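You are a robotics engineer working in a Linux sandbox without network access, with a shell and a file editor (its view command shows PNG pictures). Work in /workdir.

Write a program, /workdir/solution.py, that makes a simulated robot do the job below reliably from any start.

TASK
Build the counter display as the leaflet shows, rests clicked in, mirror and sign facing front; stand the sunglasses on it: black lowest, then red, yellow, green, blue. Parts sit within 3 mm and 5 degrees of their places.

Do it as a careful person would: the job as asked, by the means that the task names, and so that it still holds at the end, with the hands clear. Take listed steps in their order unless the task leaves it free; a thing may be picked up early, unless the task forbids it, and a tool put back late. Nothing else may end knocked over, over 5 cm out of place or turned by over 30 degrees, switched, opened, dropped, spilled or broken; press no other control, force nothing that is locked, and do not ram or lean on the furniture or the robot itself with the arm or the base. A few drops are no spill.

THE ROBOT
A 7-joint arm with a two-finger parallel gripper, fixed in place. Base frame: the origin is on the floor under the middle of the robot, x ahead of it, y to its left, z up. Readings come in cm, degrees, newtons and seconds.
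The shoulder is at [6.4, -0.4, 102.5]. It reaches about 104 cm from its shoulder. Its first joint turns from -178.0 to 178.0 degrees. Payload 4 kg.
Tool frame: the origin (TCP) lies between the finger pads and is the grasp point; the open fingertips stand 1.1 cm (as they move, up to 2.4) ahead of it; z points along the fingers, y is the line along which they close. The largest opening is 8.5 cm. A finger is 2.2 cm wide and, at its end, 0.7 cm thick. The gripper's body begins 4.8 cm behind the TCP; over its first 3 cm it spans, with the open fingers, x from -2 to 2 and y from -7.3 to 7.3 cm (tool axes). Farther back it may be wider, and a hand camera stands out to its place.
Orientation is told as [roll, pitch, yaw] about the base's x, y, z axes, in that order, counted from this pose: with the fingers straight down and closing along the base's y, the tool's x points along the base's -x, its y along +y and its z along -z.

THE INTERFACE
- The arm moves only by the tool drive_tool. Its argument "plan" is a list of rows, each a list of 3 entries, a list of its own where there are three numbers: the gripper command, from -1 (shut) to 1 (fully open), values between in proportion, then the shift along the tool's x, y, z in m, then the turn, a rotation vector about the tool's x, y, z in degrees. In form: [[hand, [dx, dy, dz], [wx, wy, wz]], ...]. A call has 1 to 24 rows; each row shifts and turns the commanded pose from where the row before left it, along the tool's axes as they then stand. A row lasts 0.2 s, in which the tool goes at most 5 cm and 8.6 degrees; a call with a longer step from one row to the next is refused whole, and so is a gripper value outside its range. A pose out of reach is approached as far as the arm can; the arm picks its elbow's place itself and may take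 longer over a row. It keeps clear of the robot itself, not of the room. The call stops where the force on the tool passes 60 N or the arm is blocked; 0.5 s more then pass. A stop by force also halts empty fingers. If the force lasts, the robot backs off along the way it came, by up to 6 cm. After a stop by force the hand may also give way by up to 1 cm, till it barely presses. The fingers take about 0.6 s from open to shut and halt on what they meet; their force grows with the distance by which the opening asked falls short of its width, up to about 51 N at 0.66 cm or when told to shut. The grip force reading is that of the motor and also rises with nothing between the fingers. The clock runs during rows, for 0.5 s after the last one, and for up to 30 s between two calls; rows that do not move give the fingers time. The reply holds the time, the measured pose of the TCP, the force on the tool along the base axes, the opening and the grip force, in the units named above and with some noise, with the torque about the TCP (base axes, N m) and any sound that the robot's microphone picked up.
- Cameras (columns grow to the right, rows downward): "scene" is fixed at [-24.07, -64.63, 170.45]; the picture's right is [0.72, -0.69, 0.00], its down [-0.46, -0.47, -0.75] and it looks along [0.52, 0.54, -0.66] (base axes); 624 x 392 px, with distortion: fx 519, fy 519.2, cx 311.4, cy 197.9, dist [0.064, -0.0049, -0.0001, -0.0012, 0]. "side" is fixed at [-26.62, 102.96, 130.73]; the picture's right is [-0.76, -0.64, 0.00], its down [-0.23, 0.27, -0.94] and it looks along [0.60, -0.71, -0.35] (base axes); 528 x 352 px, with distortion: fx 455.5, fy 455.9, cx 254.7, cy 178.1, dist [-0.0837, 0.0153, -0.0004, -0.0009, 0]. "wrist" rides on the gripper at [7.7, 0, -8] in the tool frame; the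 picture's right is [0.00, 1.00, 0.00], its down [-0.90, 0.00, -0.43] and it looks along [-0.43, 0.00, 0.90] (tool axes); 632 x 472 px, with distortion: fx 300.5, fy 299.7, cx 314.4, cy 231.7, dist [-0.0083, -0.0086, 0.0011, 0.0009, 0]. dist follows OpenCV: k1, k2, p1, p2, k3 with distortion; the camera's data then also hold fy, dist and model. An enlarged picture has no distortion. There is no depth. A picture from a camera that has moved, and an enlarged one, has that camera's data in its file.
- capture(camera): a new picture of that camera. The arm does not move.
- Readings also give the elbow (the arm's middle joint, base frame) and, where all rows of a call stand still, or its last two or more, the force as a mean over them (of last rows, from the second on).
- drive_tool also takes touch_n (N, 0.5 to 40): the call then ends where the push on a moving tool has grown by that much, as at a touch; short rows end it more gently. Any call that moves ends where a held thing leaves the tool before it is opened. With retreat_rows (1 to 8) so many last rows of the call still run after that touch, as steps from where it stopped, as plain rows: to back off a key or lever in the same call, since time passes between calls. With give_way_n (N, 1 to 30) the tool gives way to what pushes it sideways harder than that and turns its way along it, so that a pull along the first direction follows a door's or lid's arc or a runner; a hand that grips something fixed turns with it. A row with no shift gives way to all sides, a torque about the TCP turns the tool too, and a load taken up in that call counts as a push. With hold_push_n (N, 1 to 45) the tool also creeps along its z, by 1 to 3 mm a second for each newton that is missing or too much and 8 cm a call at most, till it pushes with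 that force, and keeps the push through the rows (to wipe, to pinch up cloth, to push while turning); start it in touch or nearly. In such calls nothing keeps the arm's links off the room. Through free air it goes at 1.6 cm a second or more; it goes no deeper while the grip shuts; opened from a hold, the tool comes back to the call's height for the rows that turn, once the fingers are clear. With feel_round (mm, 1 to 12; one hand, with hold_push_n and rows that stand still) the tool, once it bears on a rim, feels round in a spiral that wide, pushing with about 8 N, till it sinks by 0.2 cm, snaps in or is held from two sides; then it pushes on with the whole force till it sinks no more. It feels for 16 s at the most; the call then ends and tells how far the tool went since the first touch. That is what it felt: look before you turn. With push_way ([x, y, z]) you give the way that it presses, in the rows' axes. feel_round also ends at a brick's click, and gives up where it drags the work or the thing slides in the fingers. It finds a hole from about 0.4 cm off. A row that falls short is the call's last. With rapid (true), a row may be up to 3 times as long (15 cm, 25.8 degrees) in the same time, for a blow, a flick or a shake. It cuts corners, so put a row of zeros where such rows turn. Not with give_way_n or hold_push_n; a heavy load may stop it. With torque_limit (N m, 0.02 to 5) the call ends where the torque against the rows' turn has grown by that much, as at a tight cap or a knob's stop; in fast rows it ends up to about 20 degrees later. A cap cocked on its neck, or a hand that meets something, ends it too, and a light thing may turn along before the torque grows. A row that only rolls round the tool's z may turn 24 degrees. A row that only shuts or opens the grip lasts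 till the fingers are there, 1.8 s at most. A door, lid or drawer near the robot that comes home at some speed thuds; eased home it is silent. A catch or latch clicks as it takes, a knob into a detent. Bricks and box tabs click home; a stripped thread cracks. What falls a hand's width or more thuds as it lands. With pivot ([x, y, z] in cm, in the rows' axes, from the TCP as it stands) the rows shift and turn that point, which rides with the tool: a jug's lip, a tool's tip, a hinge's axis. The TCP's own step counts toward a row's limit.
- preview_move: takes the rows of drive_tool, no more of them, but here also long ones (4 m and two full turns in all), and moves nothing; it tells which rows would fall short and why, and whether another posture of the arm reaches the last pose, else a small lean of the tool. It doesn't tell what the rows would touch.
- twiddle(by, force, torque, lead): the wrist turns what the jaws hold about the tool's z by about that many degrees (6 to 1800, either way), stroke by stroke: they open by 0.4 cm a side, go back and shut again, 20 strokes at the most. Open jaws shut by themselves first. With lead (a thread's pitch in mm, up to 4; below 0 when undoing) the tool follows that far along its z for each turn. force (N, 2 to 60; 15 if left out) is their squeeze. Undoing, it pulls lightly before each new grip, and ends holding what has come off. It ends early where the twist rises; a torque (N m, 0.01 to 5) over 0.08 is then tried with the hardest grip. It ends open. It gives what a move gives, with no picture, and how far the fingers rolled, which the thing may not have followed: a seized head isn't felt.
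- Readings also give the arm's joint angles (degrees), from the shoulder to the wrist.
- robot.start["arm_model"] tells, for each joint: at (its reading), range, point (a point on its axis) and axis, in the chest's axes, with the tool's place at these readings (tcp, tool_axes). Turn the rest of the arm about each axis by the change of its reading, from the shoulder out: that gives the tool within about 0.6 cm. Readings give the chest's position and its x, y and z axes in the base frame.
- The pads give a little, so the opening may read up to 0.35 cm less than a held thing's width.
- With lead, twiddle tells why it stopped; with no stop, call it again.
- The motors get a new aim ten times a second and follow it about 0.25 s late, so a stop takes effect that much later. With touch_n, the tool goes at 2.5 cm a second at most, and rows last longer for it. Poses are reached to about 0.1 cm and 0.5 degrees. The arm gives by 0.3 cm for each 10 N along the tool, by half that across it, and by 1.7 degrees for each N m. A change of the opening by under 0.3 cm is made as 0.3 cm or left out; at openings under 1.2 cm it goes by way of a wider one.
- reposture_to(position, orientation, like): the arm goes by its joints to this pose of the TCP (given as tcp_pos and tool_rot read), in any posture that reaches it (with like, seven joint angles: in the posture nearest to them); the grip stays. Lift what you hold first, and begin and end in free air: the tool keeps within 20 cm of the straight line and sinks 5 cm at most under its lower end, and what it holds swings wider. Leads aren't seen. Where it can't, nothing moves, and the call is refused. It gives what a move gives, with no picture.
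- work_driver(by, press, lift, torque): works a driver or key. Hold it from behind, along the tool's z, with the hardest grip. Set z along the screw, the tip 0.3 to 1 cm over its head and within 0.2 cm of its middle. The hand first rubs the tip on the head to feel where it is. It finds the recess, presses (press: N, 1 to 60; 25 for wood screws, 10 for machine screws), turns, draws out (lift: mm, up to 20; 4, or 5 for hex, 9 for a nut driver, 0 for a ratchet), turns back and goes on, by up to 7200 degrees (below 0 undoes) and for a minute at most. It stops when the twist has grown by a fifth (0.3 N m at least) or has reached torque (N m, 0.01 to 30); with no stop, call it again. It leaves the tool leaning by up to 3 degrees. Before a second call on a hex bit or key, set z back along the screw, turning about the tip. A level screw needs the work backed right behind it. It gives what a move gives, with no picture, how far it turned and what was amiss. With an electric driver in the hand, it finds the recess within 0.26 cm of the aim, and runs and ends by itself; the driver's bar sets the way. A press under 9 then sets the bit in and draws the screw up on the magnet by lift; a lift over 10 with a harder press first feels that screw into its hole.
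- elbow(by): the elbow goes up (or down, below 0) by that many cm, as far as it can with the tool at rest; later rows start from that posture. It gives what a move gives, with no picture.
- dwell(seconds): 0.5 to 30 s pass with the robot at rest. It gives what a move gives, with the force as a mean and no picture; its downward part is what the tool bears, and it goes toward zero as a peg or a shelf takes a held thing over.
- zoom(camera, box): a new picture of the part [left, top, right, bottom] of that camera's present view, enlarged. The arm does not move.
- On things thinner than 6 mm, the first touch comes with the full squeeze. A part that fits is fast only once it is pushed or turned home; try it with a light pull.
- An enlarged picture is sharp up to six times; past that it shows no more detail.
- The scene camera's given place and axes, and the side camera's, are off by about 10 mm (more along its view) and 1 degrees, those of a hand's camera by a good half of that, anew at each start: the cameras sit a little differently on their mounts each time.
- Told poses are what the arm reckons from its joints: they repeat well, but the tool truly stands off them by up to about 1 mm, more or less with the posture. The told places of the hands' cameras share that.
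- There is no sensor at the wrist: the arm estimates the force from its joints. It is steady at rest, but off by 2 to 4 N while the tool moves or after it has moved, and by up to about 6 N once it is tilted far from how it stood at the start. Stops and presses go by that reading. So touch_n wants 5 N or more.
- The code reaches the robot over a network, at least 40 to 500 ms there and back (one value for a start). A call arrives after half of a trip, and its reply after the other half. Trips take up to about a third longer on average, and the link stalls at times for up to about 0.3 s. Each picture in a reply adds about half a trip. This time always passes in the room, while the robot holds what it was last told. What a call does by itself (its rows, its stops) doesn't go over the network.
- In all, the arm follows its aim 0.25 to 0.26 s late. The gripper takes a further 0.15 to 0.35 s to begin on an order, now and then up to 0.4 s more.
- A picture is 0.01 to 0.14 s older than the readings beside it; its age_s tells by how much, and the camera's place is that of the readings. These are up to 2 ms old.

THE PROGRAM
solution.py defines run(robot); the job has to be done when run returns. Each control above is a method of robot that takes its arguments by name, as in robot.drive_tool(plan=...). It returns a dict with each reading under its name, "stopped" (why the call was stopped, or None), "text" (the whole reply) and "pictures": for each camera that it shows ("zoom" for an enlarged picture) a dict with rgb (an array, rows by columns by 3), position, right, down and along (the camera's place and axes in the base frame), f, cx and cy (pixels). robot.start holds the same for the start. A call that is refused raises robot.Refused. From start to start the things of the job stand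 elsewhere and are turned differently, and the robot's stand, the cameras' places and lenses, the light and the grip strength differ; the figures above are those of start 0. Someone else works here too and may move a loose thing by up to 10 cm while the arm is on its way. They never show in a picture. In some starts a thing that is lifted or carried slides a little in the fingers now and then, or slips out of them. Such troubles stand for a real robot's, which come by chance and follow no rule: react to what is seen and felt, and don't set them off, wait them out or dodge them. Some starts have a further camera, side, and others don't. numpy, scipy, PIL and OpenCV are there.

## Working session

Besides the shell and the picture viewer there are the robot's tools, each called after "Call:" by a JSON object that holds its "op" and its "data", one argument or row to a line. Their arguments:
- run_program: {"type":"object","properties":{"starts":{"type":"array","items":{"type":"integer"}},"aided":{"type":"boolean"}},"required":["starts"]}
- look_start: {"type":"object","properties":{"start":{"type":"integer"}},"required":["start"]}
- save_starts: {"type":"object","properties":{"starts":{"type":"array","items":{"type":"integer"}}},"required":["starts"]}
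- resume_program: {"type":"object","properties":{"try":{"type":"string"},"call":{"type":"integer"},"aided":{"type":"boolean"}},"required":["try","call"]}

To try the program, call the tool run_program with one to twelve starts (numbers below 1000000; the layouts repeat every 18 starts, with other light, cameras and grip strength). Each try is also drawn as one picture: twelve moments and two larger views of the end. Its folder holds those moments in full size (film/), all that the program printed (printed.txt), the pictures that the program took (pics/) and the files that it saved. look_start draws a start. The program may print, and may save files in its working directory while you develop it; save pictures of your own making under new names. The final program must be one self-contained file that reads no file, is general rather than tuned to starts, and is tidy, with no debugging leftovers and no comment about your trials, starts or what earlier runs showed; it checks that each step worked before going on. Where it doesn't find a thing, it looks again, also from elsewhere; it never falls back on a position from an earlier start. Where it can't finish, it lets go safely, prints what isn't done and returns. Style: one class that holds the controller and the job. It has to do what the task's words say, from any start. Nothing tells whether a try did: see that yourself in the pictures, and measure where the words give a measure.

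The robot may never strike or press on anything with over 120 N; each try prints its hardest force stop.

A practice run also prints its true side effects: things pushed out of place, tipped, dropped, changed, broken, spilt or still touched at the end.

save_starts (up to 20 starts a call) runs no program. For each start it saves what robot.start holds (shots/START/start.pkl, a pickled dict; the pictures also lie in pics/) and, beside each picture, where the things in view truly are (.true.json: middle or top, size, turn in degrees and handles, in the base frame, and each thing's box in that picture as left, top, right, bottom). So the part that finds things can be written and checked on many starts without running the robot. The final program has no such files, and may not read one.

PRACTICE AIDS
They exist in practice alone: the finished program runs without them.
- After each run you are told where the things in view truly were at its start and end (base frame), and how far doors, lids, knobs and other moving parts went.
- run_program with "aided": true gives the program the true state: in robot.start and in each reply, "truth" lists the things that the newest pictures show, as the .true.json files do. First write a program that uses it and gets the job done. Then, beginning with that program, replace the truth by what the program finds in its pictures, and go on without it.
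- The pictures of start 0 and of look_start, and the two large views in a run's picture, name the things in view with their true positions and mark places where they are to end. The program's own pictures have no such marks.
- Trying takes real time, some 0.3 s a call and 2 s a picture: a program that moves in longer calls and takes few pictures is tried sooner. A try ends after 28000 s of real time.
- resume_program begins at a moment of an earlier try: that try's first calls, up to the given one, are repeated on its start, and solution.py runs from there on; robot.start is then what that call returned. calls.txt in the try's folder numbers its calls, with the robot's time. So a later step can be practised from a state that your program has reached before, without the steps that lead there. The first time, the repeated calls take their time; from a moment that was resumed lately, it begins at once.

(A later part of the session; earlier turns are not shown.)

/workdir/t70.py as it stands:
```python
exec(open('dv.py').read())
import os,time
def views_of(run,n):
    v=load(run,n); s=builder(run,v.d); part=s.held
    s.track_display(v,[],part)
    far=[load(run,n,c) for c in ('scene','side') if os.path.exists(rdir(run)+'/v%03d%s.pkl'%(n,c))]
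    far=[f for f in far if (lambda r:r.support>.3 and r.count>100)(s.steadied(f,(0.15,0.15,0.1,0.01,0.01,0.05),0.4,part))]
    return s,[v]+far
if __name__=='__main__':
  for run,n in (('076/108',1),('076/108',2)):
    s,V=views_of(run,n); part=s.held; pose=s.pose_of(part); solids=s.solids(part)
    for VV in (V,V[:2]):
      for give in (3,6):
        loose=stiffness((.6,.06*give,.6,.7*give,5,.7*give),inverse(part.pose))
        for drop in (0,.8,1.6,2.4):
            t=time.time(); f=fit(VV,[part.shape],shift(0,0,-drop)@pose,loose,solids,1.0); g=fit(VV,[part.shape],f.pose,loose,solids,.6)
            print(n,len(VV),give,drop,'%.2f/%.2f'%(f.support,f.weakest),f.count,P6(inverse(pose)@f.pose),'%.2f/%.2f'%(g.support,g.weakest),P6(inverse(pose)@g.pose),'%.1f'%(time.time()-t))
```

```bash
cd /workdir && sed -n 700,960p src/e_job.py; cat devhook.py; cat mkr.sh; ls
```

```text
    def thread(self, move):
        """Sets the mirror on the posts just behind their slots, slides it along itself until its
        notches drop over them, and draws it forward into the slots, the end farther from the hand
        first. Tells whether it is in, and gives the force in free air."""
        goal, near = self.goal_of(move), np.copysign(1, move.grip.contact[1])
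        lead = about((0, 8.2 * near, 1.4), turn("x", 0.5 * near) @ turn("z", -0.3 * near))
        aside = goal @ shift(0.55) @ lead @ inverse(goal)
        free = self.hover(move, aside)
        self.touch_down(move, aside)
        if self.height_left(move) > 3.1:
            self.wipe(goal[:3, 1], [0.1] * 6 + [-0.1] * 12, 0.8)
        if self.height_left(move) > 3.1:
            return False, free
        return self.height_left(move) < 1.7 or self.wipe(goal[:3, 0], [-0.1] * 18, 0.17), free

    def wipe(self, way, steps, enough):
        """Bears down lightly on the mirror and slides it step by step, following it down where it
        drops. Tells whether both of its ends have sunk enough."""
        def ends():
            return apply(self.pose_of(self.held), [(0, -8.2, 1.4), (0, 8.2, 1.4)])[:, 2]

        self.lift(-0.3, pace=0.3)
        start, level = ends(), self.tool[2, 3]
        for step in steps:
            self.run_rows([shift(*step * way) @ self.aim])
            while level - self.tool[2, 3] > 0.1 and (start - ends()).min() < 1.2:
                drop, level = level - self.tool[2, 3], self.tool[2, 3]
                self.lift(-drop, pace=0.3)
            if (start - ends()).min() > enough or self.hand_empty():
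                return not self.hand_empty()
        return False

    def press(self, free, limit):
        """Presses down, harder and harder, until something clicks."""
        for _ in range(8):
            load = self.force[2] - free[2]
            if "snap" in self.heard or load > limit - 3:
                break
            self.lift(-min(0.6, (limit - load) / 24), pace=0.3)
        return "snap" in self.heard

    def set_upright(self, move):
        """Loosens the grip so that the part slides home, and pushes it upright if it went in tilted.
        With sunglasses the hand leans away further as it does so, to keep off the mirror."""
        part, grip = move.part, move.grip
        contact, move.parting = apply(self.pose_of(part), grip.contact), self.tool
        push = shift(*(apply(self.goal_of(move) @ shift(0.2), grip.contact) - contact)[:2], 0)
        self.release(grip.width + grip.play)
        if move.place and move.place_tilt > 3:
            lean = about(contact, turn("y", -5 if part.name == "glasses" else 0))
            self.follow([self.eased(push @ lean @ self.aim)], pace=0.3, touch_n=8)
            self.follow([self.eased(shift(-0.3, 0, 2.3) @ self.aim)], pace=0.6)
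        self.put(part, self.goal_of(move))

    def insert(self, move):
        """Sets the held part into its place or on its stage, and lets go of it once it is in."""
        part, self.heard = move.part, ""
        for attempt in range(6):
            if not self.line_up(move, (2.2, 0.6)[attempt % 2:]):
                if self.hand_empty():
                    return False
                self.lift(1.5, pace=0.5)
                continue
            inside, free = self.thread(move) if move.place == ("mirror", 0) else self.lower(move)
            if self.hand_empty():
                return False
            if inside:
                if move.place and part.name == "rest":
                    part.clicked = self.press(free, 42)
                self.unload(free)
                self.set_upright(move)
                self.withdraw()
                return True
            self.unload(free)
            self.lift(part.kind.entry + 0.6 - self.height_left(move), pace=0.5)
        return False

    def put_back(self, move):
        """Sets the held part down where it was taken from."""
        move.place, move.place_tilt = None, move.pick_tilt
        move.stage = move.outcome = move.origin
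        if not self.insert(move) and not self.hand_empty():
            self.follow([self.carry_pose(move, 0)], pace=0.3, touch_n=7)
            self.set_upright(move)
            self.withdraw()
        move.part.failed.append(move.grip)

    def carry_out(self, move):
        """Makes a move. Tells whether it has brought the part into a place on the display."""
        part = move.part
        if not self.pick(move):
            return False
        if not self.insert(move) and not self.hand_empty():
            self.put_back(move)
        if self.held:
            self.lose(part)
            self.set_opening(3.0)
        elif move.place:
            self.built[move.place], part.place, part.sits = part, move.place, False
        else:
            part.pose, self.doubt = move.outcome, move.outcome[:3, 3]
        return part.place is not None

    def way_out(self, part):
        """A level shift after which a lying part can be gripped, with as much room as may be, or None."""
        body, middle = part.pose @ part.shape.solids, apply(inverse(self.tray.pose) @ part.pose, centre_of(part.shape))
        obstacles, ways = self.standing(self.outline(part, part.pose)[:, 2].min() + 0.1, part), []
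        for heading, distance in itertools.product(range(0, 360, 15), (2, 4, 6, 9)):
            way = distance * turn("z", heading)[:3, 0]
            gaps = clearance(np.array([shift(*share * way) @ body for share in np.linspace(0, 1, 19)]), obstacles, 3.0)
            inside = (np.abs(middle + way)[:2] < np.maximum(np.abs(middle[:2]) + 0.1, (14, 36))).all()
            if inside and gaps.min() > min(gaps[0], 0.1) - 0.05:
                ways.append((gaps[-1] - distance / 20, *way))
        return next((np.array(way) for _, *way in sorted(ways, reverse=True)
                     if np.isfinite(self.access(part, shift(*way) @ part.pose, part.kind.slants)[0]).any()), None)

    def drag(self, part):
        """Slides a part that can't be gripped where it lies into the open, under the shut
        fingertips. Tells whether there was a way to."""
        way, above = self.way_out(part), apply(part.pose, centre_of(part.shape)) + (0, 0, 10)
        top = above[2] - first_hit(above, above[None] - (0, 0, 1), part.pose @ part.shape.solids)[0]
        if way is None or part.place or not 0 < top - self.tray.pose[2, 3] < 3.5:
            return False
        tips = shift(*above[:2], top)
        poses = np.array([tips @ turn("y", -lean) @ turn("z", heading) @ DOWN @ shift(0, 0, -tip_ahead(0))
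                          for lean in (0, 8, 16, 24, 32) for heading in (180, 90, 270)])
        body, obstacles = hand_boxes(0), self.standing(tips[2, 3] - 0.3, part)
        merit = np.min([np.minimum(self.posture(ends)[0], clearance(ends[:, None] @ body, obstacles, 0.8))
                        for ends in (poses, shift(*way) @ poses)], axis=0)
        if merit.max() < 0.1:
            return False
        goal, self.opening, self.doubt = poses[np.argmax(merit.round(1))], 0.0, tips[:3, 3] + way
        if self.travel(self.eased(shift(0, 0, 3) @ goal)):
            self.follow([shift(0, 0, -0.3) @ goal], pace=0.4, touch_n=6)
            if abs(self.tool[2, 3] - goal[2, 3]) < 0.8:
                self.follow([shift(*way) @ self.aim], pace=0.5, hold_push_n=7, push_way=(-self.aim[2, :3]).tolist())
        return True

    def push_home(self, part):
        """Presses a rest that stands in its socket with the shut fingertips. Tells whether it clicks."""
        tips = self.pose_of(part) @ shift(-0.5, 0, 1.9 + tip_ahead(0))
        self.opening = 0.0
        choices = [tips @ turn("z", heading) @ DOWN for heading in (180, 0)]
        goal = max(choices, key=lambda pose: self.gaps([shift(0, 0, 3) @ pose])[0])
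        self.travel(shift(0, 0, 3) @ goal)
        self.heard, free = "", self.force
        self.follow([shift(0, 0, -0.3) @ goal], pace=0.4, touch_n=8)
        clicked = self.press(free, 54)
        self.unload(free)
        self.lift(4)
        return clicked

    def seated(self, place, views, thorough=False):
        """Tells whether the pictures show the part of this place in its seat; None if they don't
        show it at all."""
        part, seat = self.built[place], self.seat(place)
        finds = [self.sighting(views, part, shift(0, 0, rise) @ seat, (0.3, 0.3, 0.25, 2, 2, 2))
                 for rise in (0, 0.7 * part.kind.entry)]
        if thorough:
            finds += hunt(views, part.shape, seat, level_stiffness((0.8, 0.8, 0.8, 5, 12, 5), part.shape, seat),
                          self.solids(part))
        found = best_of(finds)
        if not self.borne_out(part, found):
            return None
        part.pose = found.pose
        middle = part.shape.edges.reshape(-1, 3).mean(0)
        distance = np.linalg.norm(apply(found.pose, middle) - apply(seat, middle))
        if distance > 0.28 or difference(found.pose, seat)[1] > 4.5:
            return False
        part.pose = fit(views, [part.shape], seat, stiffness(part.kind.slack), self.solids(part), 0.3).pose
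        return True

    def check(self, place):
        """Looks at a part that has just been set in, from more sides if in doubt, and presses a rest
        that has not clicked."""
        part = self.built[place]
        view = self.look_at(part, part.pose, margin=3)
        self.track_display(view, self.hosts(place), part)
        verdict = self.seated(place, [view] + self.far_views(part, part.pose))
        if not verdict:
            points = self.outline(part, self.seat(place))
            views = self.look_round(points.mean(0), np.ptp(points, axis=0) / 2 + 2, 22)
            verdict = self.seated(place, views + self.far_views(part, part.pose), True)
        if verdict is None:
            self.lose(part)
        elif verdict and part.name == "rest":
            part.clicked = part.clicked or any(self.push_home(part) for _ in range(3))
        part.sits = bool(verdict)
        return part.sits

    def centre(self, move):
        """Takes sunglasses that stand a little to one side again, just as they were let go, and
        slides them into the middle of their shelf. That needs an upright hand, opened wide."""
        part, grip, seat = move.part, move.grip, self.seat(move.place)
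        aside = apply(inverse(seat) @ part.pose, centre_of(part.shape))[1]
        if abs(aside) < 0.15 or move.place_tilt > 3 or grip.play < 1:
            return
        if self.travel(self.eased(move.parting @ shift(0, 0, -5))):
            if self.follow([move.parting], pace=0.8, touch_n=9):
                self.settle(move.parting)
                self.set_opening(0.0)
                self.settle(shift(*-aside * seat[:3, 1]) @ move.parting)
                self.set_opening(grip.width + grip.play)
            self.withdraw()
        self.check(move.place)

    # ------------------------------------------------------------------------ the job

    def inspect(self):
        """Looks over the parts that stand loosely on the display: they may have been knocked since."""
        views = self.look_round(apply(self.base.pose, (0, 0, 12)), (15, 10, 12), 36)
        self.track_display(views[1], [], None)
        carriers = [host.place for place in self.built for host in self.hosts(place)]
        for place in [place for place in self.built if place[0] != "rest" and place not in carriers]:
            if not self.seated(place, views):
                self.check(place)

    def open_places(self):
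        return [place for place in PLACES if place not in self.built or not self.built[place].sits]

    def fill(self):
        """Fills the open places in their order, with as many tries as it takes, within reason.
        Tells whether there is a part in each."""
        tries = dict.fromkeys(PLACES, 12)
        while True:
            if self.twisted():
                self.straighten()
            while self.doubt is not None:
                self.clear_doubt()
            place = next((place for place in self.open_places() if tries[place] > 0 or place not in self.built), None)
            if place is None or tries[place] <= 0:
                return place is None
            move = self.choose(place)
            tries[place] -= 1 if move else 3
            if move is None:
                if not any(self.drag(part) for part in self.candidates(place)):
                    self.find_parts(self.overview())
            elif self.carry_out(move) and self.check(place) and place[0] == "glasses":
                self.centre(move)

    def build(self):
        """Does the job, as far as it can be done."""
        if not any(self.survey() for _ in range(3)):
            return
        for _ in range(3):
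            if not self.fill():
                return
            self.inspect()
            if not self.open_places():
                return

    def finish(self):
        """Sets down what may still be in the hand, and draws the hand clear of the work."""
        if self.held:
            self.lift(self.tray.pose[2, 3] - self.tool[2, 3], pace=0.5, touch_n=7)
            self.release(self.width + 0.85)
            self.withdraw()
        if self.tray.pose is not None:
            self.travel(self.eased(self.tray.pose @ shift(-8, 0, 40) @ turn("z", attitude(self.aim)[1]) @ DOWN))



import pickle, time, traceback, warnings
warnings.simplefilter("ignore")
np.set_printoptions(precision=2,suppress=True,linewidth=170)
def S(f): return '%.2f/%.2f'%(f.support,f.weakest)
def P6(T): return '[%.2f %.2f %.2f | %.1f %.1f %.1f]'%(*T[:3,3],*Rotation.from_matrix(T[:3,:3]).as_euler('xyz',degrees=True))
LOG=open('log.txt','w'); CALLS=open('moves.txt','w')
def log(*a): print(*a,file=LOG,flush=True)
_fit=fit; LAST=[]
def fit(*a,**k):
    r=_fit(*a,**k); LAST.append(r); del LAST[:-40]; return r
_best=best_of; BEST=[0]
def best_of(F): BEST[0]=_best(F); return BEST[0]
class Spy:
    def __init__(s,robot): s.r=robot; s.truth=robot.start.get('truth') or []; s.n=0
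    def __getattr__(s,k):
        f=getattr(s.r,k)
        if k in('start','Refused'): return f
        def g(**a):
            s.n+=1; r=f(**a)
            if k!='zoom': print(s.n,k[:6],len(a.get('plan',[])),*[x for x in a if x!='plan'],'t%.1f'%r['t'],r['tcp_pos'],r['tool_rot'],'F',r['force'],'w',r['width'],(r.get('stopped') or '')[:50],file=CALLS,flush=True)
            if k=='zoom' and a['camera']=='wrist': s.truth=r.get('truth') or []
            return r
        return g
class Dev(DisplayBuilder):
    n=0; notes=[]
    def __init__(s,robot): super().__init__(Spy(robot))
    def rel(s,T): return P6(inverse(s.tray.pose)@T)
    def note(s,*a): Dev.notes.append(' '.join(map(str,a))+' t%.0f'%s.last['t'])
    def tr(s,p):
        if p.pose is None: return ''
        e=p.shape.edges.reshape(-1,3); c=apply(s.pose_of(p),(e.min(0)+e.max(0))/2)
        T=[t for t in s.robot.truth if p.name in t['name'] and (p.colour or '') in t['name']]
        if not T: return ''
        t=min(T,key=lambda t:np.linalg.norm(t['centre']-c))
        if p.name=='rest' and np.linalg.norm(t['centre']-c)>2: return ''
        return 'TRUE%s y%.0f t%d'%((t['centre']-c).round(2),t['yaw'],t['tilt'])
    def state(s): return dict(tray=s.tray.pose,base=s.base.pose,room=s.room,opening=s.opening,tool=s.tool,width=s.width,cams={c.name:(c.mount,c.wood) for c in [s.wrist,*s.cameras.values()]},
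        parts=[(p.name,p.colour,None if p.pose is None else s.pose_of(p),p.place,p is s.held) for p in s.parts],clicked=[p.clicked for p in s.parts])
    def look(s,*a,**k):
        v=super().look(*a,**k); w=v.camera is s.wrist; Dev.n+=w
        pickle.dump(dict(rgb=v.rgb,told=v.told,f=v.f,centre=v.centre,robot=v.robot,name=v.camera.name,truth=s.robot.truth,call=s.robot.n,**s.state()),open('v%03d%s.pkl'%(Dev.n,'' if w else v.camera.name),'wb'))
        if w: log('   v%d t%.0f c%d'%(Dev.n,s.last['t'],s.robot.n),'q',s.joints.round().astype(int),'w',s.width)
        return v
    def read(s,r):
        super().read(r); s.last=r
        if (r.get('stopped') and 'as was asked' not in r['stopped']) or s.fell_short or 'heard' in r.get('text',''): log('   ! t%.1f'%r['t'],r['tcp_pos'],r['force'],'w',r['width'],[l[:75] for l in r['text'].split('\n') if l.startswith(('stopp','out','heard','fel'))])
        if 'left the tool' in (r.get('stopped') or '') and getattr(s,'held',None): s.note('SLIP',s.held.name)
        if 'thud' in r.get('text',''): s.note('thud')
    def set_up_camera(s,c):
        r=super().set_up_camera(c); log('camera',c.name,r,'%.2f %d'%(LAST[-1].support,LAST[-1].count),P6(c.mount),c.wood); return r
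    def steadied(s,v,play,*a):
        p=v.pose; r=super().steadied(v,play,*a)
        if play[0]<.5: log('   far',v.camera.name,'%.2f %d'%(r.support,r.count),(inverse(p)@v.pose)[:3,3])
        return r
    def survey(s):
        r=super().survey(); log('tray',P6(s.tray.pose),'base',s.rel(s.base.pose),'mount',P6(s.wrist.mount),'wood',s.wrist.wood,r); return r
    def take_stock(s,views,*a):
        old=[p.pose for p in s.parts]; super().take_stock(views,*a); r=all(p.pose is not None for p in s.parts); log('STOCK',r,len(views),'v%d'%Dev.n)
        for p,o in zip(s.parts,old):
            if p.place is None and (o is None or p.pose is None or max(np.divide(difference(o,p.pose),(.6,5)))>1): log('  stock',p.name,p.colour or '',None if p.pose is None else s.rel(p.pose),s.tr(p))
        if not r: s.note('lost',*[p.name for p in s.parts if p.pose is None])
        return r
    def choose(s,place):
        t=time.time(); m=super().choose(place); pickle.dump(dict(call=s.robot.n,**s.state()),open('s_%.0f.pkl'%s.last['t'],'wb'))
        if m: log('MOVE t%.0f c%d'%(s.last['t'],s.robot.n),*place,'from',s.rel(m.part.pose),'grip',m.grip.width,m.grip.contact,'dir',m.grip.pose[:3,2],'cam',m.grip.pose[:3,0].round(),'tilts',m.pick_tilt,m.place_tilt,'cost %.1f'%m.cost,'' if m.place else 'stage '+s.rel(m.stage))
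        else: log('NO MOVE',place); s.note('nomove',*place)
        return m
    def refit(s,*a):
        s.rf=super().refit(*a); return s.rf
    def recognise(s,views,part,poses,*a,**k):
        s.rf=None; r=super().recognise(views,part,poses,*a,**k)
        if len(poses)==1 and (len(views)<3 or not r): log('   seen' if len(views)<3 else '  stock not',part.name,r,S(s.rf),s.rf.count,P6(inverse(poses[0])@s.rf.pose),s.tr(part))
        return r
    def pick(s,m):
        r=super().pick(m); log('   picked',r,'w',s.width,'F',s.force)
        if not r: s.note('nopick',m.part.name)
        return r
    def track_held(s,v):
        a=s.held.pose; del LAST[:]; r=super().track_held(v); log('   held',r,S(LAST[0]),S(LAST[1]),LAST[0].count,'HUNT '+S(BEST[0]) if len(LAST)>2 else '',P6(inverse(a)@s.held.pose),s.tr(s.held)); return r
    def track_group(s,V,members):
        a=members[0].pose; r=super().track_group(V,members); f=LAST[-1]
        log('   disp' if members[0] is s.base else '   TRAY',r,'%.2f %d'%(f.support,f.count),P6(inverse(a)@members[0].pose)); return r
    def search(s,V,missing):
        M=list(missing); close=M[0].hunch is not None; t=time.time(); super().search(V,missing)
        for p in M: log('  search',p.name,p.colour or '','close' if close else '','v%d'%Dev.n,'%.0fs'%(time.time()-t),None if p.pose is None else s.rel(p.pose),s.tr(p),'' if p.hunch is None else 'hunch'+s.rel(p.hunch))
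    def drag(s,p):
        w=s.way_out(p); n=s.robot.n; r=super().drag(p); log('DRAG',p.name,r,w,'calls',n,s.robot.n); s.note('drag',p.name,r); return r
    def reconsider(s,V,p):
        a=p.pose; super().reconsider(V,p); log('  reconsider',p.name,s.rel(a),None if p.pose is None else s.rel(p.pose))
    def lower(s,m,*a):
        r,f=super().lower(m,*a); log('   lowered left %.2f'%s.height_left(m),'F',s.force-f,'lat',(s.tool-s.carry_pose(m,0))[:2,3])
        if not r: s.note('retry',m.part.name)
        return r,f
    def thread(s,m):
        r,f=super().thread(m); log('   threaded',r,'left %.2f'%s.height_left(m),'F',s.force-f,'lat',(s.tool-s.carry_pose(m,0))[:2,3])
        if not r: s.note('retry',m.part.name)
        return r,f
    def wipe(s,way,steps,e):
        n=s.robot.n; r=super().wipe(way,steps,e); log('   wipe','xy'[int(abs(way[1])>.5)],r,'calls',n,s.robot.n); return r
    def press(s,free,limit):
        z=s.tool[2,3]; r=super().press(free,limit); log('   press',r,'F',s.force-free,'dz %.2f'%(s.tool[2,3]-z))
        if not r: s.note('noclick')
        return r
    def seated(s,place,views,*a):
        r=super().seated(place,views,*a); f=BEST[0]
        log('   seated',r,S(f),f.count,P6(inverse(s.seat(place))@f.pose),s.tr(s.built[place]))
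        if not r: s.note('unseated',*place,r)
        return r
DisplayBuilder=Dev; _run=run
def run(robot):
    t=time.time()
    if 'arm_model' in robot.start: pickle.dump(robot.start,open('start.pkl','wb'))
    try: _run(robot)
    except Exception: log(traceback.format_exc()); print(traceback.format_exc()[-300:])
    print('notes'," | ".join(Dev.notes[:40]),'real %.0f'%(time.time()-t))
#!/bin/bash
# mkr.sh RUN T NAME NUM : resume from a state, fill one place
cat > e1.py <<EOT
@guarded
def run(robot):
    s=resumed(robot,'$1',$2)
    PLACES[:]=[p for p in PLACES if p in s.built or p==('$3',$4)]
    print(s.fill())
    s.finish()
EOT
./build.sh devhook.py resume.py e1.py; rm -f log.txt moves.txt
build.sh
calls.py
devhook.py
dims1.py
dims2.py
dims3.py
dropruns.txt
drops.py
dv.py
e1.py
e2.py
ed.py
fitlib.py
g0.py
hs.py
lg.sh
lib0.py
lib1.py
mk.sh
mkd.sh
mkk.sh
mkr.sh
mont.py
noside.py
p1.py
p2.py
p3.py
p4.py
p5.py
p6.py
p7.py
p8.py
p9.py
par1.json
par2.json
par3.json
pics
pl.py
resume.py
runs
sh.py
sheet108.png
shots
sil.py
solution.py
solution_036.py
solution_073.py
src
src_017
src_029
src_034
src_036
src_042
src_047
src_053
src_067
src_071
src_073
src_079
src_pre38
src_tmp
st.py
start0
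t.py
t1.py
t10.py
t11.py
t12.py
t13.py
t14.py
t15.py
t16.py
t17.py
t18.py
t19.py
t2.py
t20.py
t21.py
t22.py
t23.py
t24.py
t25.py
t26.py
t27.py
t28.py
t29.py
t3.py
t30.py
t4.py
t40.py
t41.py
t42.py
t43.py
t44.py
t45.py
t46.py
t47.py
t48.py
t49.py
t5.py
t6.py
t7.py
t70.py
t71.py
t72.py
t73.py
t73_0.pkl
t73_1.pkl
t8.py
t9.py
tab.py
tn.py
topng.py
v
xm.py
```

```bash
cd /workdir && cat dv.py; echo ------; cat t72.py | head -60; echo -----; cat resume.py; cat runs/080_start127/pics/198_zoom.json; ls runs/*start1/ runs/*start109 | head -30; ls -d runs/*start{1,19,37,55,91,109}
```

```text
"""dev helpers"""
import pickle,sys,json,glob
exec(''.join(open('/workdir/src/'+f).read() for f in ('a_geo.py','b_parts.py','c_vis.py','d_ctl.py','e_job.py')))
np.set_printoptions(precision=2,suppress=True,linewidth=170)
MODELS={k:v.shape for k,v in KINDS.items()}
MID=[(50.1,7.5),(55,12.5),(50,2.5),(60,17.5),(50,12.5),(60,12.5),(60,22.5),(45,17.5),(60,7.5),(60,12.5),(55,12.5),(50,2.5),(50,2.5),(65,7.5),(50,12.5),(55,12.5),(60,12.5),(60,17.5)]
def P6(T): return '[%.2f %.2f %.2f | %.1f %.1f %.1f]'%(*T[:3,3],*Rotation.from_matrix(T[:3,:3]).as_euler('xyz',degrees=True))
def sheet(ims,cols,scale=1,out='/workdir/v/a.png'):
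    ims=[cv2.resize(i,(int(632*scale),int(472*scale)),interpolation=cv2.INTER_AREA) for i in ims]
    ims+=[ims[0]*0]*(-len(ims)%cols)
    cv2.imwrite(out,np.vstack([np.hstack(ims[i:i+cols]) for i in range(0,len(ims),cols)]))
def rdir(run): return glob.glob('/workdir/runs/%s'%run.replace('/','_start'))[0]
def restore(s,d):
    s.tray.pose,s.base.pose,s.room,s.opening=d['tray'],d['base'],d['room'],d['opening']
    for c in [s.wrist,*s.cameras.values()]:
        if c.name in d['cams']: c.mount,c.wood=d['cams'][c.name]
    s.built={}; s.held=None
    pool,s.parts=s.parts,[]
    for (n,c,pose,place,h),k in zip(d['parts'],d['clicked']):
        p=[q for q in pool if (q.name,q.colour)==(n,c) and all(q is not o for o in s.parts)][0]; s.parts.append(p)
        p.pose,p.place,p.clicked=pose,place,k
        if place: s.built[place]=p
        p.handled=pose is None
        if h: s.held=p; p.pose=inverse(d['tool'])@pose
    return s
def builder(run,d):
    n=int(run.split('/')[1]); f=f'/workdir/shots/{n}/start.pkl'
    s=DisplayBuilder(Record(start=pickle.load(open(f if glob.glob(f) else '/workdir/shots/0/start.pkl','rb')))); s.tool=s.aim=d['tool']; s.width=d['width']
    return restore(s,d)
def load(run,n,name=''):
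    d=pickle.load(open(rdir(run)+'/v%03d%s.pkl'%(n,name),'rb')); m,w=d['cams'][d['name']]
    t=d['told']; p=dict(rgb=d['rgb'],position=t[:3,3],right=t[:3,0],down=t[:3,1],along=t[:3,2],f=d['f'],cx=d['centre'][0],cy=d['centre'][1])
    v=make_view(p,Record(mount=m,wood=w,name=d['name']),d['robot']); v.d=d; return v
def state(run,t): return builder(run,pickle.load(open(rdir(run)+'/s_%d.pkl'%t,'rb')))
def draw(v,s,things=None,im=None,col=(255,0,255)):
    im=v.rgb[:,:,::-1].copy() if im is None else im
    for t in things or s.things(s.tray):
        P,_=edge_samples(v,t.shape,s.pose_of(t),s.solids(),4)
        for q in project(v,apply(s.pose_of(t),P))[0]: cv2.circle(im,tuple(int(round(a*16)) for a in q),9,col,-1,cv2.LINE_AA,4)
    return im
def show(items,cols=3,scale=.75,over=False):
    ims=[]
    for run,n,name in items:
        v=load(run,n,name); im=draw(v,builder(run,v.d)) if over else v.rgb[:,:,::-1].copy()
        cv2.putText(im,'%s %d%s'%(run,n,name),(5,22),0,.7,(0,255,0),2); ims.append(im)
    sheet(ims,cols,scale)
def nominal(n):
    s=DisplayBuilder(Record(start=pickle.load(open(f'/workdir/shots/{n}/start.pkl','rb'))))
    K=shift(MID[n][0]+.25,MID[n][1],74.92); s.set_kit(K,K)
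    for p,i in zip([p for p in s.parts if p.name=='glasses'],(3,0,4,1,2)): p.pose=K@p.kind.homes[i]
    for i,p in enumerate(p for p in s.parts if p.name=='shelf'): p.pose=K@shift(-15.5+6*i,28,0)
    return s
def weights(v,s,p,pose):
    im=cv2.resize(v.rgb[:,:,::-1].copy(),None,fx=1,fy=1)
    for it in gather([v],[p.shape],pose,s.solids(p),.1):
        for q,w in zip(it.pixels,edge_pull(it,pose,.02)[2]): cv2.circle(im,tuple(int(round(a*16)) for a in q),20,(0,int(255*w),int(255*(1-w))),-1,cv2.LINE_AA,4)
    return im
------
exec(open('t70.py').read().split("if __name__")[0])
s,V=views_of('076/108',1); part=s.held; pose=s.pose_of(part); solids=s.solids(part)
pads = (s.tool @ hand_boxes(s.width))[[0, 2], None]
for slide,zs,tw,rock in ((1,.5,8,6),(.6,.6,5,6),(.7,.5,6,8)):
    wide=stiffness((slide, 0.06 * rock, zs, 0.7 * rock, tw, 0.7 * rock), inverse(part.pose))
    finds = [far for drop in (0, 0.8, 1.6, 2.4) for far in hunt(V, part.shape, shift(0, 0, -drop) @ pose, wide, solids, 10)]
    for it in range(2):
        finds += [fit(V, [part.shape], far.pose, wide, solids, 0.8) for far in sorted(finds, key=evidence)[-9:]]
        print(slide,it)
        for f in sorted(finds,key=evidence)[-5:]: print('   %.2f/%.2f'%(f.support,f.weakest),P6(inverse(pose)@f.pose),clearance(pads,f.pose@part.shape.solids))
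-----

import glob
def rdir(run): return glob.glob('/workdir/runs/%s'%run.replace('/','_start'))[0]
def restore(s,d):
    s.tray.pose,s.base.pose,s.room,s.opening=d['tray'],d['base'],d['room'],d['opening']
    for c in [s.wrist,*s.cameras.values()]:
        if c.name in d['cams']: c.mount,c.wood=d['cams'][c.name]
    s.built={}; s.held=None
    pool,s.parts=s.parts,[]
    for (n,c,pose,place,h),k in zip(d['parts'],d['clicked']):
        p=[q for q in pool if (q.name,q.colour)==(n,c) and all(q is not o for o in s.parts)][0]; s.parts.append(p)
        p.pose,p.place,p.clicked=pose,place,k
        if place: s.built[place]=p; p.sits=True
        if h: s.held=p; p.handled=True; p.pose=inverse(d['tool'])@pose
    return s

def resumed(robot,run,t):
    n=int(run.split('/')[1]); real=robot.start
    class R:
        start=pickle.load(open(f'/workdir/shots/{n}/start.pkl' if n<18 else rdir(run)+'/start.pkl','rb'))
        def __getattr__(s,k): return getattr(robot,k)
    s=Dev(R()); s.read(real); d=pickle.load(open(rdir(run)+'/s_%d.pkl'%t,'rb')); restore(s,d); s.robot.n=d['call']
    s.cameras={k:c for k,c in s.cameras.items() if k in d['cams']}
    return s
SHOTS=[]
def snap(s,part,label,cams=('side',),margin=3):
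    for c in cams:
        v=DisplayBuilder.__mro__[1].look(s,s.outline(part,s.pose_of(part)),margin,s.cameras.get(c))
        im=v.rgb[:,:,::-1].copy(); cv2.putText(im,label,(5,25),0,.8,(0,255,0),2); SHOTS.append(cv2.resize(im,(420,290),interpolation=cv2.INTER_AREA))
    ims=SHOTS+[SHOTS[0]*0]*(-len(SHOTS)%3)
    cv2.imwrite('sheet.png',np.vstack([np.hstack(ims[i:i+3]) for i in range(0,len(ims),3)]))
def guarded(f):
    def run(robot):
        global _run
        _run=f; _devrun(robot)
    return run
_devrun=run
{"position": [65.32, 33.4, 89.7], "right": [-0.999, -0.0436, 0.0015], "down": [-0.0344, 0.8105, 0.5848], "along": [-0.0268, 0.5842, -0.8112], "f": 408.2, "cx": 296.5, "cy": 298.6, "age_s": 0.099}runs/002_start1/:
pics

runs/018_start1/:
calls.txt
film.png
log.txt
printed.txt
s_110.pkl
s_148.pkl
s_176.pkl
s_195.pkl
s_202.pkl
s_236.pkl
s_250.pkl
s_267.pkl
s_284.pkl
s_292.pkl
s_418.pkl
s_457.pkl
s_481.pkl
s_513.pkl
s_52.pkl
s_81.pkl
solution.py

runs/019_start1/:
calls.txt
film.png
log.txt
runs/002_start1
runs/018_start1
runs/019_start1
runs/029_start1
runs/034_start19
runs/042_start37
runs/043_start37
runs/044_start37
runs/047_start55
runs/071_start91
runs/073_start109
```

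```bash
cd /workdir && python3 -c "
from PIL import Image
import glob
F=sorted(glob.glob('runs/080_start127/pics/*_zoom.png'))[-12:][:4]
print(F)
im=Image.new('RGB',(1264,944))
for i,f in enumerate(F): im.paste(Image.open(f).resize((632,472)),(632*(i%2),472*(i//2)))
im.save('v/s127.png')"; cat src/c_vis.py | sed -n 1,260p
```

```text
['runs/080_start127/pics/195_zoom.png', 'runs/080_start127/pics/198_zoom.png', 'runs/080_start127/pics/202_zoom.png', 'runs/080_start127/pics/205_zoom.png']


# ---------------------------------------------------------------------------- vision

CELL = 0.25
COARSE = 4
FLAT_PLAY = (0.6, 0.6, 0.08, 0.3, 0.3, 8)
CORNERS = np.array(list(itertools.product((-1, 1), (-1, 1), (-1, 1), [1])))
INNER = np.array(list(itertools.product((-0.6, 0, 0.6), repeat=3)))
RIMS = np.linspace(*box_edges(-1, 1, -1, 1, -1, 1).swapaxes(0, 1), 9).reshape(-1, 3)


def camera_pose(picture):
    axes = np.array([picture["right"], picture["down"], picture["along"]]).T
    pose = shift(*picture["position"])
    pose[:3, :3] = Rotation.from_matrix(axes).as_matrix()
    return pose


def make_view(picture, camera, robot):
    """A pinhole picture, ready for measuring, with the boxes of the robot that may be in it."""
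    told = camera_pose(picture)
    smooth = cv2.GaussianBlur(picture["rgb"].astype(np.float32), (0, 0), 0.8)
    lines = cv2.blur(smooth, (1, 5))
    grain = np.median(np.linalg.norm(lines[:, 2:] - lines[:, :-2], axis=2)) / 2
    return Record(rgb=picture["rgb"], smooth=smooth, grain=grain, told=told, pose=told @ camera.mount,
                  f=picture["f"], centre=np.array([picture["cx"], picture["cy"]]), robot=robot, camera=camera,
                  heed=np.ones(smooth.shape[:2], np.float32))


def tones(rgb):
    """Brightness, redness and yellowness as logarithms. Shadows hardly change the last two, and
    highlights on wood hardly change the redness."""
    red, green, blue = np.moveaxis(np.log(rgb + 6), -1, 0)
    return np.stack([(red + green + blue) / 3, red - 1.5 * green + 0.5 * blue, green - blue], -1)


def likeness(rgb, tint, wood):
    """How well colours match a tint, from 0 to 1."""
    relative = tones(rgb) - wood
    inside = [np.minimum(relative - span[0::2], span[1::2] - relative) / (0.3, 0.04, 0.1) for span in tint]
    return np.clip(np.min(inside, -1).max(0) + 0.5, 0, 1)


def project(view, points):
    """Pixels and depths of points."""
    local = (points - view.pose[:3, 3]) @ view.pose[:3, :3]
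    depth = np.maximum(local[..., 2], 0.1)
    return local[..., :2] / depth[..., None] * view.f + view.centre, depth


def in_picture(view, pixels, border=3):
    size = np.array(view.rgb.shape[1::-1])
    return ((pixels > border) & (pixels < size - 1 - border)).all(-1)


def sample(image, pixels):
    return cv2.remap(image, pixels.astype(np.float32), None, cv2.INTER_LINEAR,
                     borderMode=cv2.BORDER_REPLICATE)


def visible(view, points, solids):
    pixels, depth = project(view, points)
    seen = in_picture(view, pixels) & (depth > 3)
    seen[seen] = ~hidden(view.pose[:3, 3], points[seen], np.concatenate([solids, view.robot]))
    return seen


def edge_samples(view, shape, pose, solids, spacing=6):
    """Points on the visible edges of a shape, in its frame, with their edges' directions."""
    ends, depth = project(view, apply(pose, shape.edges))
    length = np.linalg.norm(ends[:, 1] - ends[:, 0], axis=1)
    counts = np.where((length > 5) & (depth > 1).any(1), np.clip(length / spacing, 1, 250), 0)
    counts = counts.astype(int)
    edge = np.repeat(np.arange(len(counts)), counts)
    share = (np.arange(len(edge)) - np.repeat(np.cumsum(counts) - counts, counts) + 0.5)
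    way = shape.edges[edge, 1] - shape.edges[edge, 0]
    points = shape.edges[edge, 0] + way * (share / counts[edge])[:, None]
    seen = visible(view, apply(pose, points), solids)
    return points[seen], way[seen] / np.linalg.norm(way[seen], axis=1, keepdims=True)


def unexplained(view, things, solids):
    """The view, with little heed paid to the edges that belong to these things."""
    heed = view.heed.copy()
    for thing in things:
        points = edge_samples(view, thing.shape, thing.pose, solids, 3)[0]
        for pixel, depth in zip(*project(view, apply(thing.pose, points))):
            cv2.circle(heed, pixel.round().astype(int).tolist(), int(0.08 * view.f / depth + 1.5), 0.05, -1)
    return altered(view, heed=heed)


def edge_candidates(view, shape, pose, solids, reach):
    """For points on a shape's edges, the picture's edges within reach that border on its tint."""
    points, ways = edge_samples(view, shape, pose, solids)
    if not len(points):
        return None
    pixels, depth = project(view, apply(pose, points))
    along = project(view, apply(pose, points + 0.01 * ways))[0] - pixels
    along /= np.maximum(np.linalg.norm(along, axis=1, keepdims=True), 1e-9)
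    across = along[:, ::-1] * (-1, 1)
    span = int(np.clip(reach * view.f / np.median(depth), 3, 70)) + 3
    steps = np.arange(-span, span + 1)
    line = pixels[:, None] + steps[:, None] * across[:, None]
    profile = sum(sample(view.smooth, line + offset * along[:, None])
                  for offset in (-2.4, -1.2, 0, 1.2, 2.4)) / 5
    slope = np.linalg.norm(profile[:, 3:-1] - profile[:, 1:-3], axis=2) / 2
    before, here, after = slope[:, :-2], slope[:, 1:-1], slope[:, 2:]
    contrast = (here - 2 * view.grain) / (profile[:, 3:-3].mean(2) + 25)
    peak = (here > before) & (here >= after) & (contrast > 0.008)
    offsets = steps[3:-3] + 0.5 * (before - after) / np.minimum(before - 2 * here + after, -1e-9)
    strength = np.where(peak, np.clip(contrast / 0.08, 0.05, 1) ** 0.7, 0) * sample(view.heed, line[:, 3:-3])
    if view.camera.wood is not None:
        match = likeness(profile, shape.tint, view.camera.wood)
        left, right = np.maximum(match[:, :-6], match[:, 1:-5]), np.maximum(match[:, 5:-1], match[:, 6:])
        eye, aside = view.pose[:3, 3], across @ view.pose[:3, :2].T * (2 * depth / view.f)[:, None]
        body = [hidden(eye, 2 * (apply(pose, points) + way) - eye, pose @ shape.solids, 0)[:, None]
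                for way in (-aside, aside)]
        outline = np.where(body[0], left * (1 - 0.75 * right), right * (1 - 0.75 * left))
        strength *= 0.04 + 0.96 * np.where(body[0] == body[1], np.maximum(left, right), outline)
    return Record(view=view, points=points, pixels=pixels, across=across, strength=strength,
                  offsets=np.where(peak, offsets, 0), scale=depth / view.f)


def edge_pull(found, pose, blur):
    """Normal equations for a small move of the shape (first six) and of the camera (last six),
    and for each edge point how well an edge of the picture bears it out."""
    view = found.view
    world = apply(pose, found.points)
    pixels, depth = project(view, world)
    miss = found.offsets - ((pixels - found.pixels) * found.across).sum(1)[:, None]
    sigma = np.maximum(blur / found.scale, 0.9)[:, None]
    share = found.strength * np.exp(-0.5 * (miss / sigma) ** 2)
    share /= share.sum(1, keepdims=True) + 0.12
    weight = share.sum(1)
    normal = np.c_[found.across, -((pixels - view.centre) * found.across).sum(1) / view.f]
    own = normal @ view.pose[:3, :3].T @ pose[:3, :3]
    local = (world - view.pose[:3, 3]) @ view.pose[:3, :3]
    slopes = np.c_[own, np.cross(found.points, own), -normal, -np.cross(local, normal)]
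    trust = 0.15 / (0.05 ** 2 + found.scale ** 2 + blur ** 2)
    pull = (share * miss).sum(1) * depth / view.f
    return slopes.T @ (slopes * (weight * trust)[:, None]), slopes.T @ (pull * trust), weight, own


def twist(vector):
    return shift(*vector[:3]) @ spin(vector[3:])


def untwist(pose):
    return np.r_[pose[:3, 3], rotation_vector(pose)]


def stiffness(play, frame=np.eye(4)):
    """The information matrix of a guess that may be off by so many cm and degrees, along and
    about the axes of a frame that is given in the guess's own."""
    back = inverse(frame)
    change = np.kron(np.eye(2), back[:3, :3])
    change[:3, 3:] = np.cross(back[:3, 3], back[:3, :3].T).T
    return change.T @ np.diag(1 / np.r_[play[:3], np.radians(play[3:])] ** 2) @ change


def level_stiffness(play, shape, pose):
    """The same, with the play counted along level axes through the middle of the shape."""
    middle = apply(pose, shape.edges.reshape(-1, 3)).mean(0)
    return stiffness(play, inverse(pose) @ shift(*middle))


def gather(views, shapes, pose, solids, reach):
    solids = np.concatenate([solids] + [pose @ shape.solids for shape in shapes])
    found = [edge_candidates(view, shape, pose, solids, reach) for view in views for shape in shapes]
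    return [item for item in found if item]


def fit(views, shapes, guess, prior, solids, reach=0.4):
    """The pose near the guess at which the shapes' edges lie on those of the pictures, with the
    share of visible edge that was found and the number of visible edge points."""
    pose = guess
    for distance in (reach, min(reach, max(reach / 2.5, 0.2)), 0.1):
        found = gather(views, shapes, pose, solids, distance)
        if not found:
            return Record(pose=guess, support=0.0, weakest=0.0, count=0)
        for blur in np.geomspace(distance / 2, distance / 5, 6):
            pulls = [edge_pull(item, pose, blur) for item in found]
            information = prior + sum(pull[0][:6, :6] for pull in pulls)
            push = sum(pull[1][:6] for pull in pulls) - prior @ untwist(inverse(guess) @ pose)
            pose = pose @ twist(np.linalg.solve(information, push))
    weights, normals = (np.concatenate([pull[index] for pull in pulls]) for index in (2, 3))
    normals /= np.linalg.norm(normals, axis=1, keepdims=True)
    weakest = eigvalsh(normals.T * weights @ normals + 2 * weights.mean() * np.eye(3),
                       normals.T @ normals + 2 * np.eye(3))[0]
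    return Record(pose=pose, support=weights.mean(), weakest=weakest, count=len(weights))


def best_of(finds):
    return max(finds, key=lambda found: found.support + found.weakest)


def evidence(found):
    """Ranks fits that show different edges of a shape: each edge point counts for or against."""
    return (found.support + found.weakest / 2 - 0.4) * found.count


def hunt(views, shape, pose, prior, solids, tries=30):
    """Many fits that begin anywhere within the prior's play round a pose."""
    draws = np.random.default_rng(0).multivariate_normal(np.zeros(6), np.linalg.inv(prior), tries)
    return [fit(views, [shape], pose @ twist(draw), prior, solids, 0.8) for draw in draws]


def calibrate(views, shapes, guess, solids, mount, reaches, rise):
    """Finds the camera's true seat on the hand, and the pose of level shapes whose height is
    known to within rise, from several views."""
    pose, pulls = guess, []
    prior = np.diag(1 / np.r_[5, 5, rise, np.radians([0.01, 0.01, 5]), [0.4] * 3, np.radians([0.6] * 3)] ** 2)
    for distance in reaches:
        for view in views:
            view.pose = view.told @ mount
        found = gather(views, shapes, pose, solids, distance)
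        for blur in np.geomspace(distance / 2, distance / 5, 6):
            pulls = [edge_pull(item, pose, blur) for item in found]
            offset = np.r_[untwist(inverse(guess) @ pose), untwist(mount)]
            step = np.linalg.solve(prior + sum(pull[0] for pull in pulls),
                                   sum(pull[1] for pull in pulls) - prior @ offset)
            pose, mount = pose @ twist(step[:6]), mount @ twist(step[6:])
            for view in views:
                view.pose = view.told @ mount
    return pose, mount, np.concatenate([pull[2] for pull in pulls] + [[0]]).mean()


def on_plane(view, pixels, height):
    """Where the rays through these pixels meet the level plane at this height."""
    rays = np.c_[(pixels - view.centre) / view.f, np.ones(len(pixels))] @ view.pose[:3, :3].T
    eye = view.pose[:3, 3]
    return eye + rays * ((height - eye[2]) / np.minimum(rays[:, 2], -0.05))[:, None]


def uncovered(view, solids):
    """A mask of the pixels that neither the solids nor the robot cover."""
    free = np.ones(view.rgb.shape[:2], np.uint8)
    for corners in np.concatenate([solids, view.robot])[:, :3] @ CORNERS.T:
        outline, distance = project(view, corners.T)
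        if distance.min() > 1:
            cv2.fillConvexPoly(free, cv2.convexHull(outline.round().astype(np.int32)), 0)
    return free


def base_guesses(view):
    """Poses of the dark, colourless rectangles in a view that have the base's proportions."""
    bright, _, yellow = np.moveaxis(tones(cv2.GaussianBlur(view.smooth, (0, 0), 1.5)), -1, 0)
    free = cv2.erode(uncovered(view, view.robot), np.ones((9, 9), np.uint8))
    eye, guesses = view.pose[:3, 3], []
    for darker, paler in itertools.product((0.35, 0.6, 0.85, 1.1), (0.12, 0.25)):
        mask = (bright < np.percentile(bright, 70) - darker) & (yellow < np.percentile(yellow, 90) - paler)
        mask = cv2.morphologyEx(mask * free, cv2.MORPH_OPEN, np.ones((9, 9), np.uint8))
        for contour in cv2.findContours(mask, cv2.RETR_EXTERNAL, cv2.CHAIN_APPROX_NONE)[0]:
            pixels = contour[:, 0].astype(float)
            if cv2.contourArea(contour) < 3000 or not in_picture(view, pixels).all():
                continue
            flat = on_plane(view, pixels, eye[2] - 50)[:, :2].astype(np.float32)
            middle, size, angle = cv2.minAreaRect(flat)
            if not 1.35 < max(size) / min(size) < 1.75 or cv2.contourArea(flat) < 0.8 * np.prod(size):
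```

View /workdir/v/s127.png

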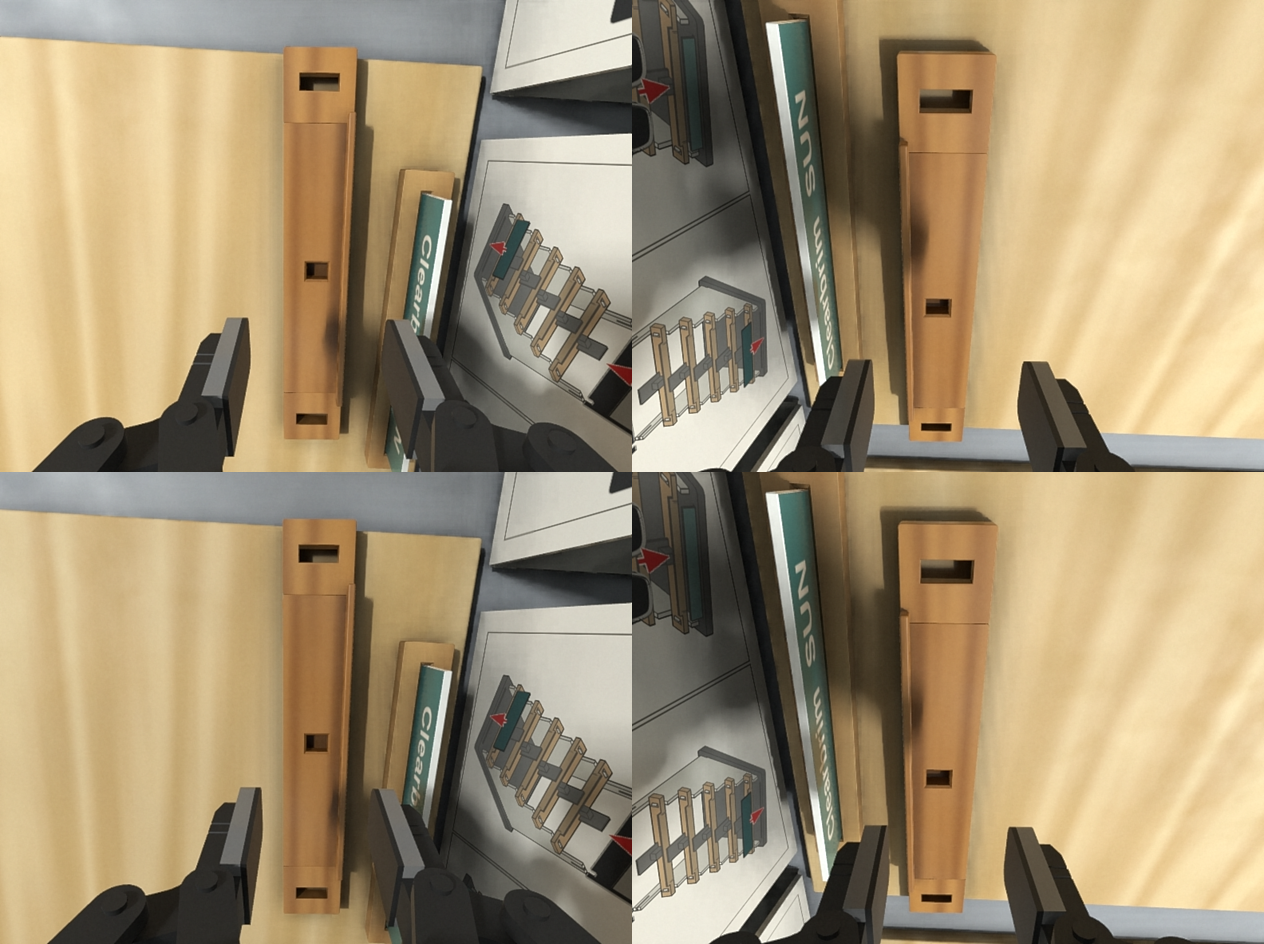

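Call:
{"op": "save_starts", "data": {
  "starts": [127]
}}

```text
shots/127: start.pkl, pics/000_scene.true.json, pics/000_wrist.true.json, pics/000_side.true.json
```

```bash
cd /workdir; cp solution.py solution_080.py; cat t70.py; ls runs/080_start127/pics | grep png | head -24; head -40 runs/080_start127/calls.txt | tr '\n' ';'; grep -n "SHELF\|def flipped" -A12 src/b_parts.py src/c_vis.py | cut -c1-170 | head -150
```

```text
exec(open('dv.py').read())
import os,time
def views_of(run,n):
    v=load(run,n); s=builder(run,v.d); part=s.held
    s.track_display(v,[],part)
    far=[load(run,n,c) for c in ('scene','side') if os.path.exists(rdir(run)+'/v%03d%s.pkl'%(n,c))]
    far=[f for f in far if (lambda r:r.support>.3 and r.count>100)(s.steadied(f,(0.15,0.15,0.1,0.01,0.01,0.05),0.4,part))]
    return s,[v]+far
if __name__=='__main__':
  for run,n in (('076/108',1),('076/108',2)):
    s,V=views_of(run,n); part=s.held; pose=s.pose_of(part); solids=s.solids(part)
    for VV in (V,V[:2]):
      for give in (3,6):
        loose=stiffness((.6,.06*give,.6,.7*give,5,.7*give),inverse(part.pose))
        for drop in (0,.8,1.6,2.4):
            t=time.time(); f=fit(VV,[part.shape],shift(0,0,-drop)@pose,loose,solids,1.0); g=fit(VV,[part.shape],f.pose,loose,solids,.6)
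            print(n,len(VV),give,drop,'%.2f/%.2f'%(f.support,f.weakest),f.count,P6(inverse(pose)@f.pose),'%.2f/%.2f'%(g.support,g.weakest),P6(inverse(pose)@g.pose),'%.1f'%(time.time()-t))
000_scene.png
000_side.png
000_wrist.png
005_zoom.png
008_zoom.png
010_zoom.png
013_zoom.png
015_zoom.png
019_zoom.png
022_zoom.png
030_zoom.png
031_zoom.png
035_zoom.png
045_zoom.png
046_zoom.png
047_zoom.png
049_zoom.png
050_zoom.png
051_zoom.png
062_zoom.png
063_zoom.png
064_zoom.png
066_zoom.png
073_zoom.png
1 2.0 s drive_tool;2 9.7 s reposture_to;3 11.7 s drive_tool;4 11.7 s zoom;5 15.7 s drive_tool;6 15.7 s zoom;7 18.7 s drive_tool;8 18.8 s zoom;9 23.5 s drive_tool;10 23.5 s zoom;11 28.2 s drive_tool;12 28.3 s zoom;13 32.3 s drive_tool;14 34.6 s elbow;15 34.6 s zoom;16 37.6 s drive_tool;17 37.7 s zoom;18 50.7 s drive_tool;19 53.1 s drive_tool;20 54.1 s drive_tool;21 55.5 s drive_tool;22 84.8 s drive_tool;23 84.8 s zoom;24 86.0 s zoom;25 91.0 s drive_tool;26 92.7 s elbow;27 92.8 s zoom;28 95.8 s drive_tool;29 96.7 s drive_tool;30 97.7 s drive_tool;31 99.0 s drive_tool;32 100.2 s drive_tool;33 101.5 s drive_tool;34 103.1 s drive_tool;35 103.1 s zoom;36 103.2 s zoom;37 103.3 s zoom;38 105.0 s drive_tool;39 105.1 s zoom;40 105.2 s zoom;src/c_vis.py:406:def flipped(shape, pose):
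src/c_vis.py-407-    """A pose, and those in which the shape is turned over about one of its axes."""
src/c_vis.py-408-    return [pose] + [pose @ about(shape.pivot, turn(axis, 180)) for axis in "zyx"]
src/c_vis.py-409-
src/c_vis.py-410-
src/c_vis.py-411-def filling(views, shape, pose, solids):
src/c_vis.py-412-    """How well the pictures show the shape's tint where its body would be."""
src/c_vis.py-413-    points = np.concatenate([apply(pose @ box, INNER) for box in shape.solids])
src/c_vis.py-414-    bulk = np.repeat(np.abs(np.linalg.det(shape.solids)), len(INNER))
src/c_vis.py-415-    total = weight = 0.0
src/c_vis.py-416-    for view in views:
src/c_vis.py-417-        seen = visible(view, points, solids)
src/c_vis.py-418-        total += tint_at(view, points[seen], shape.body) @ bulk[seen]
```

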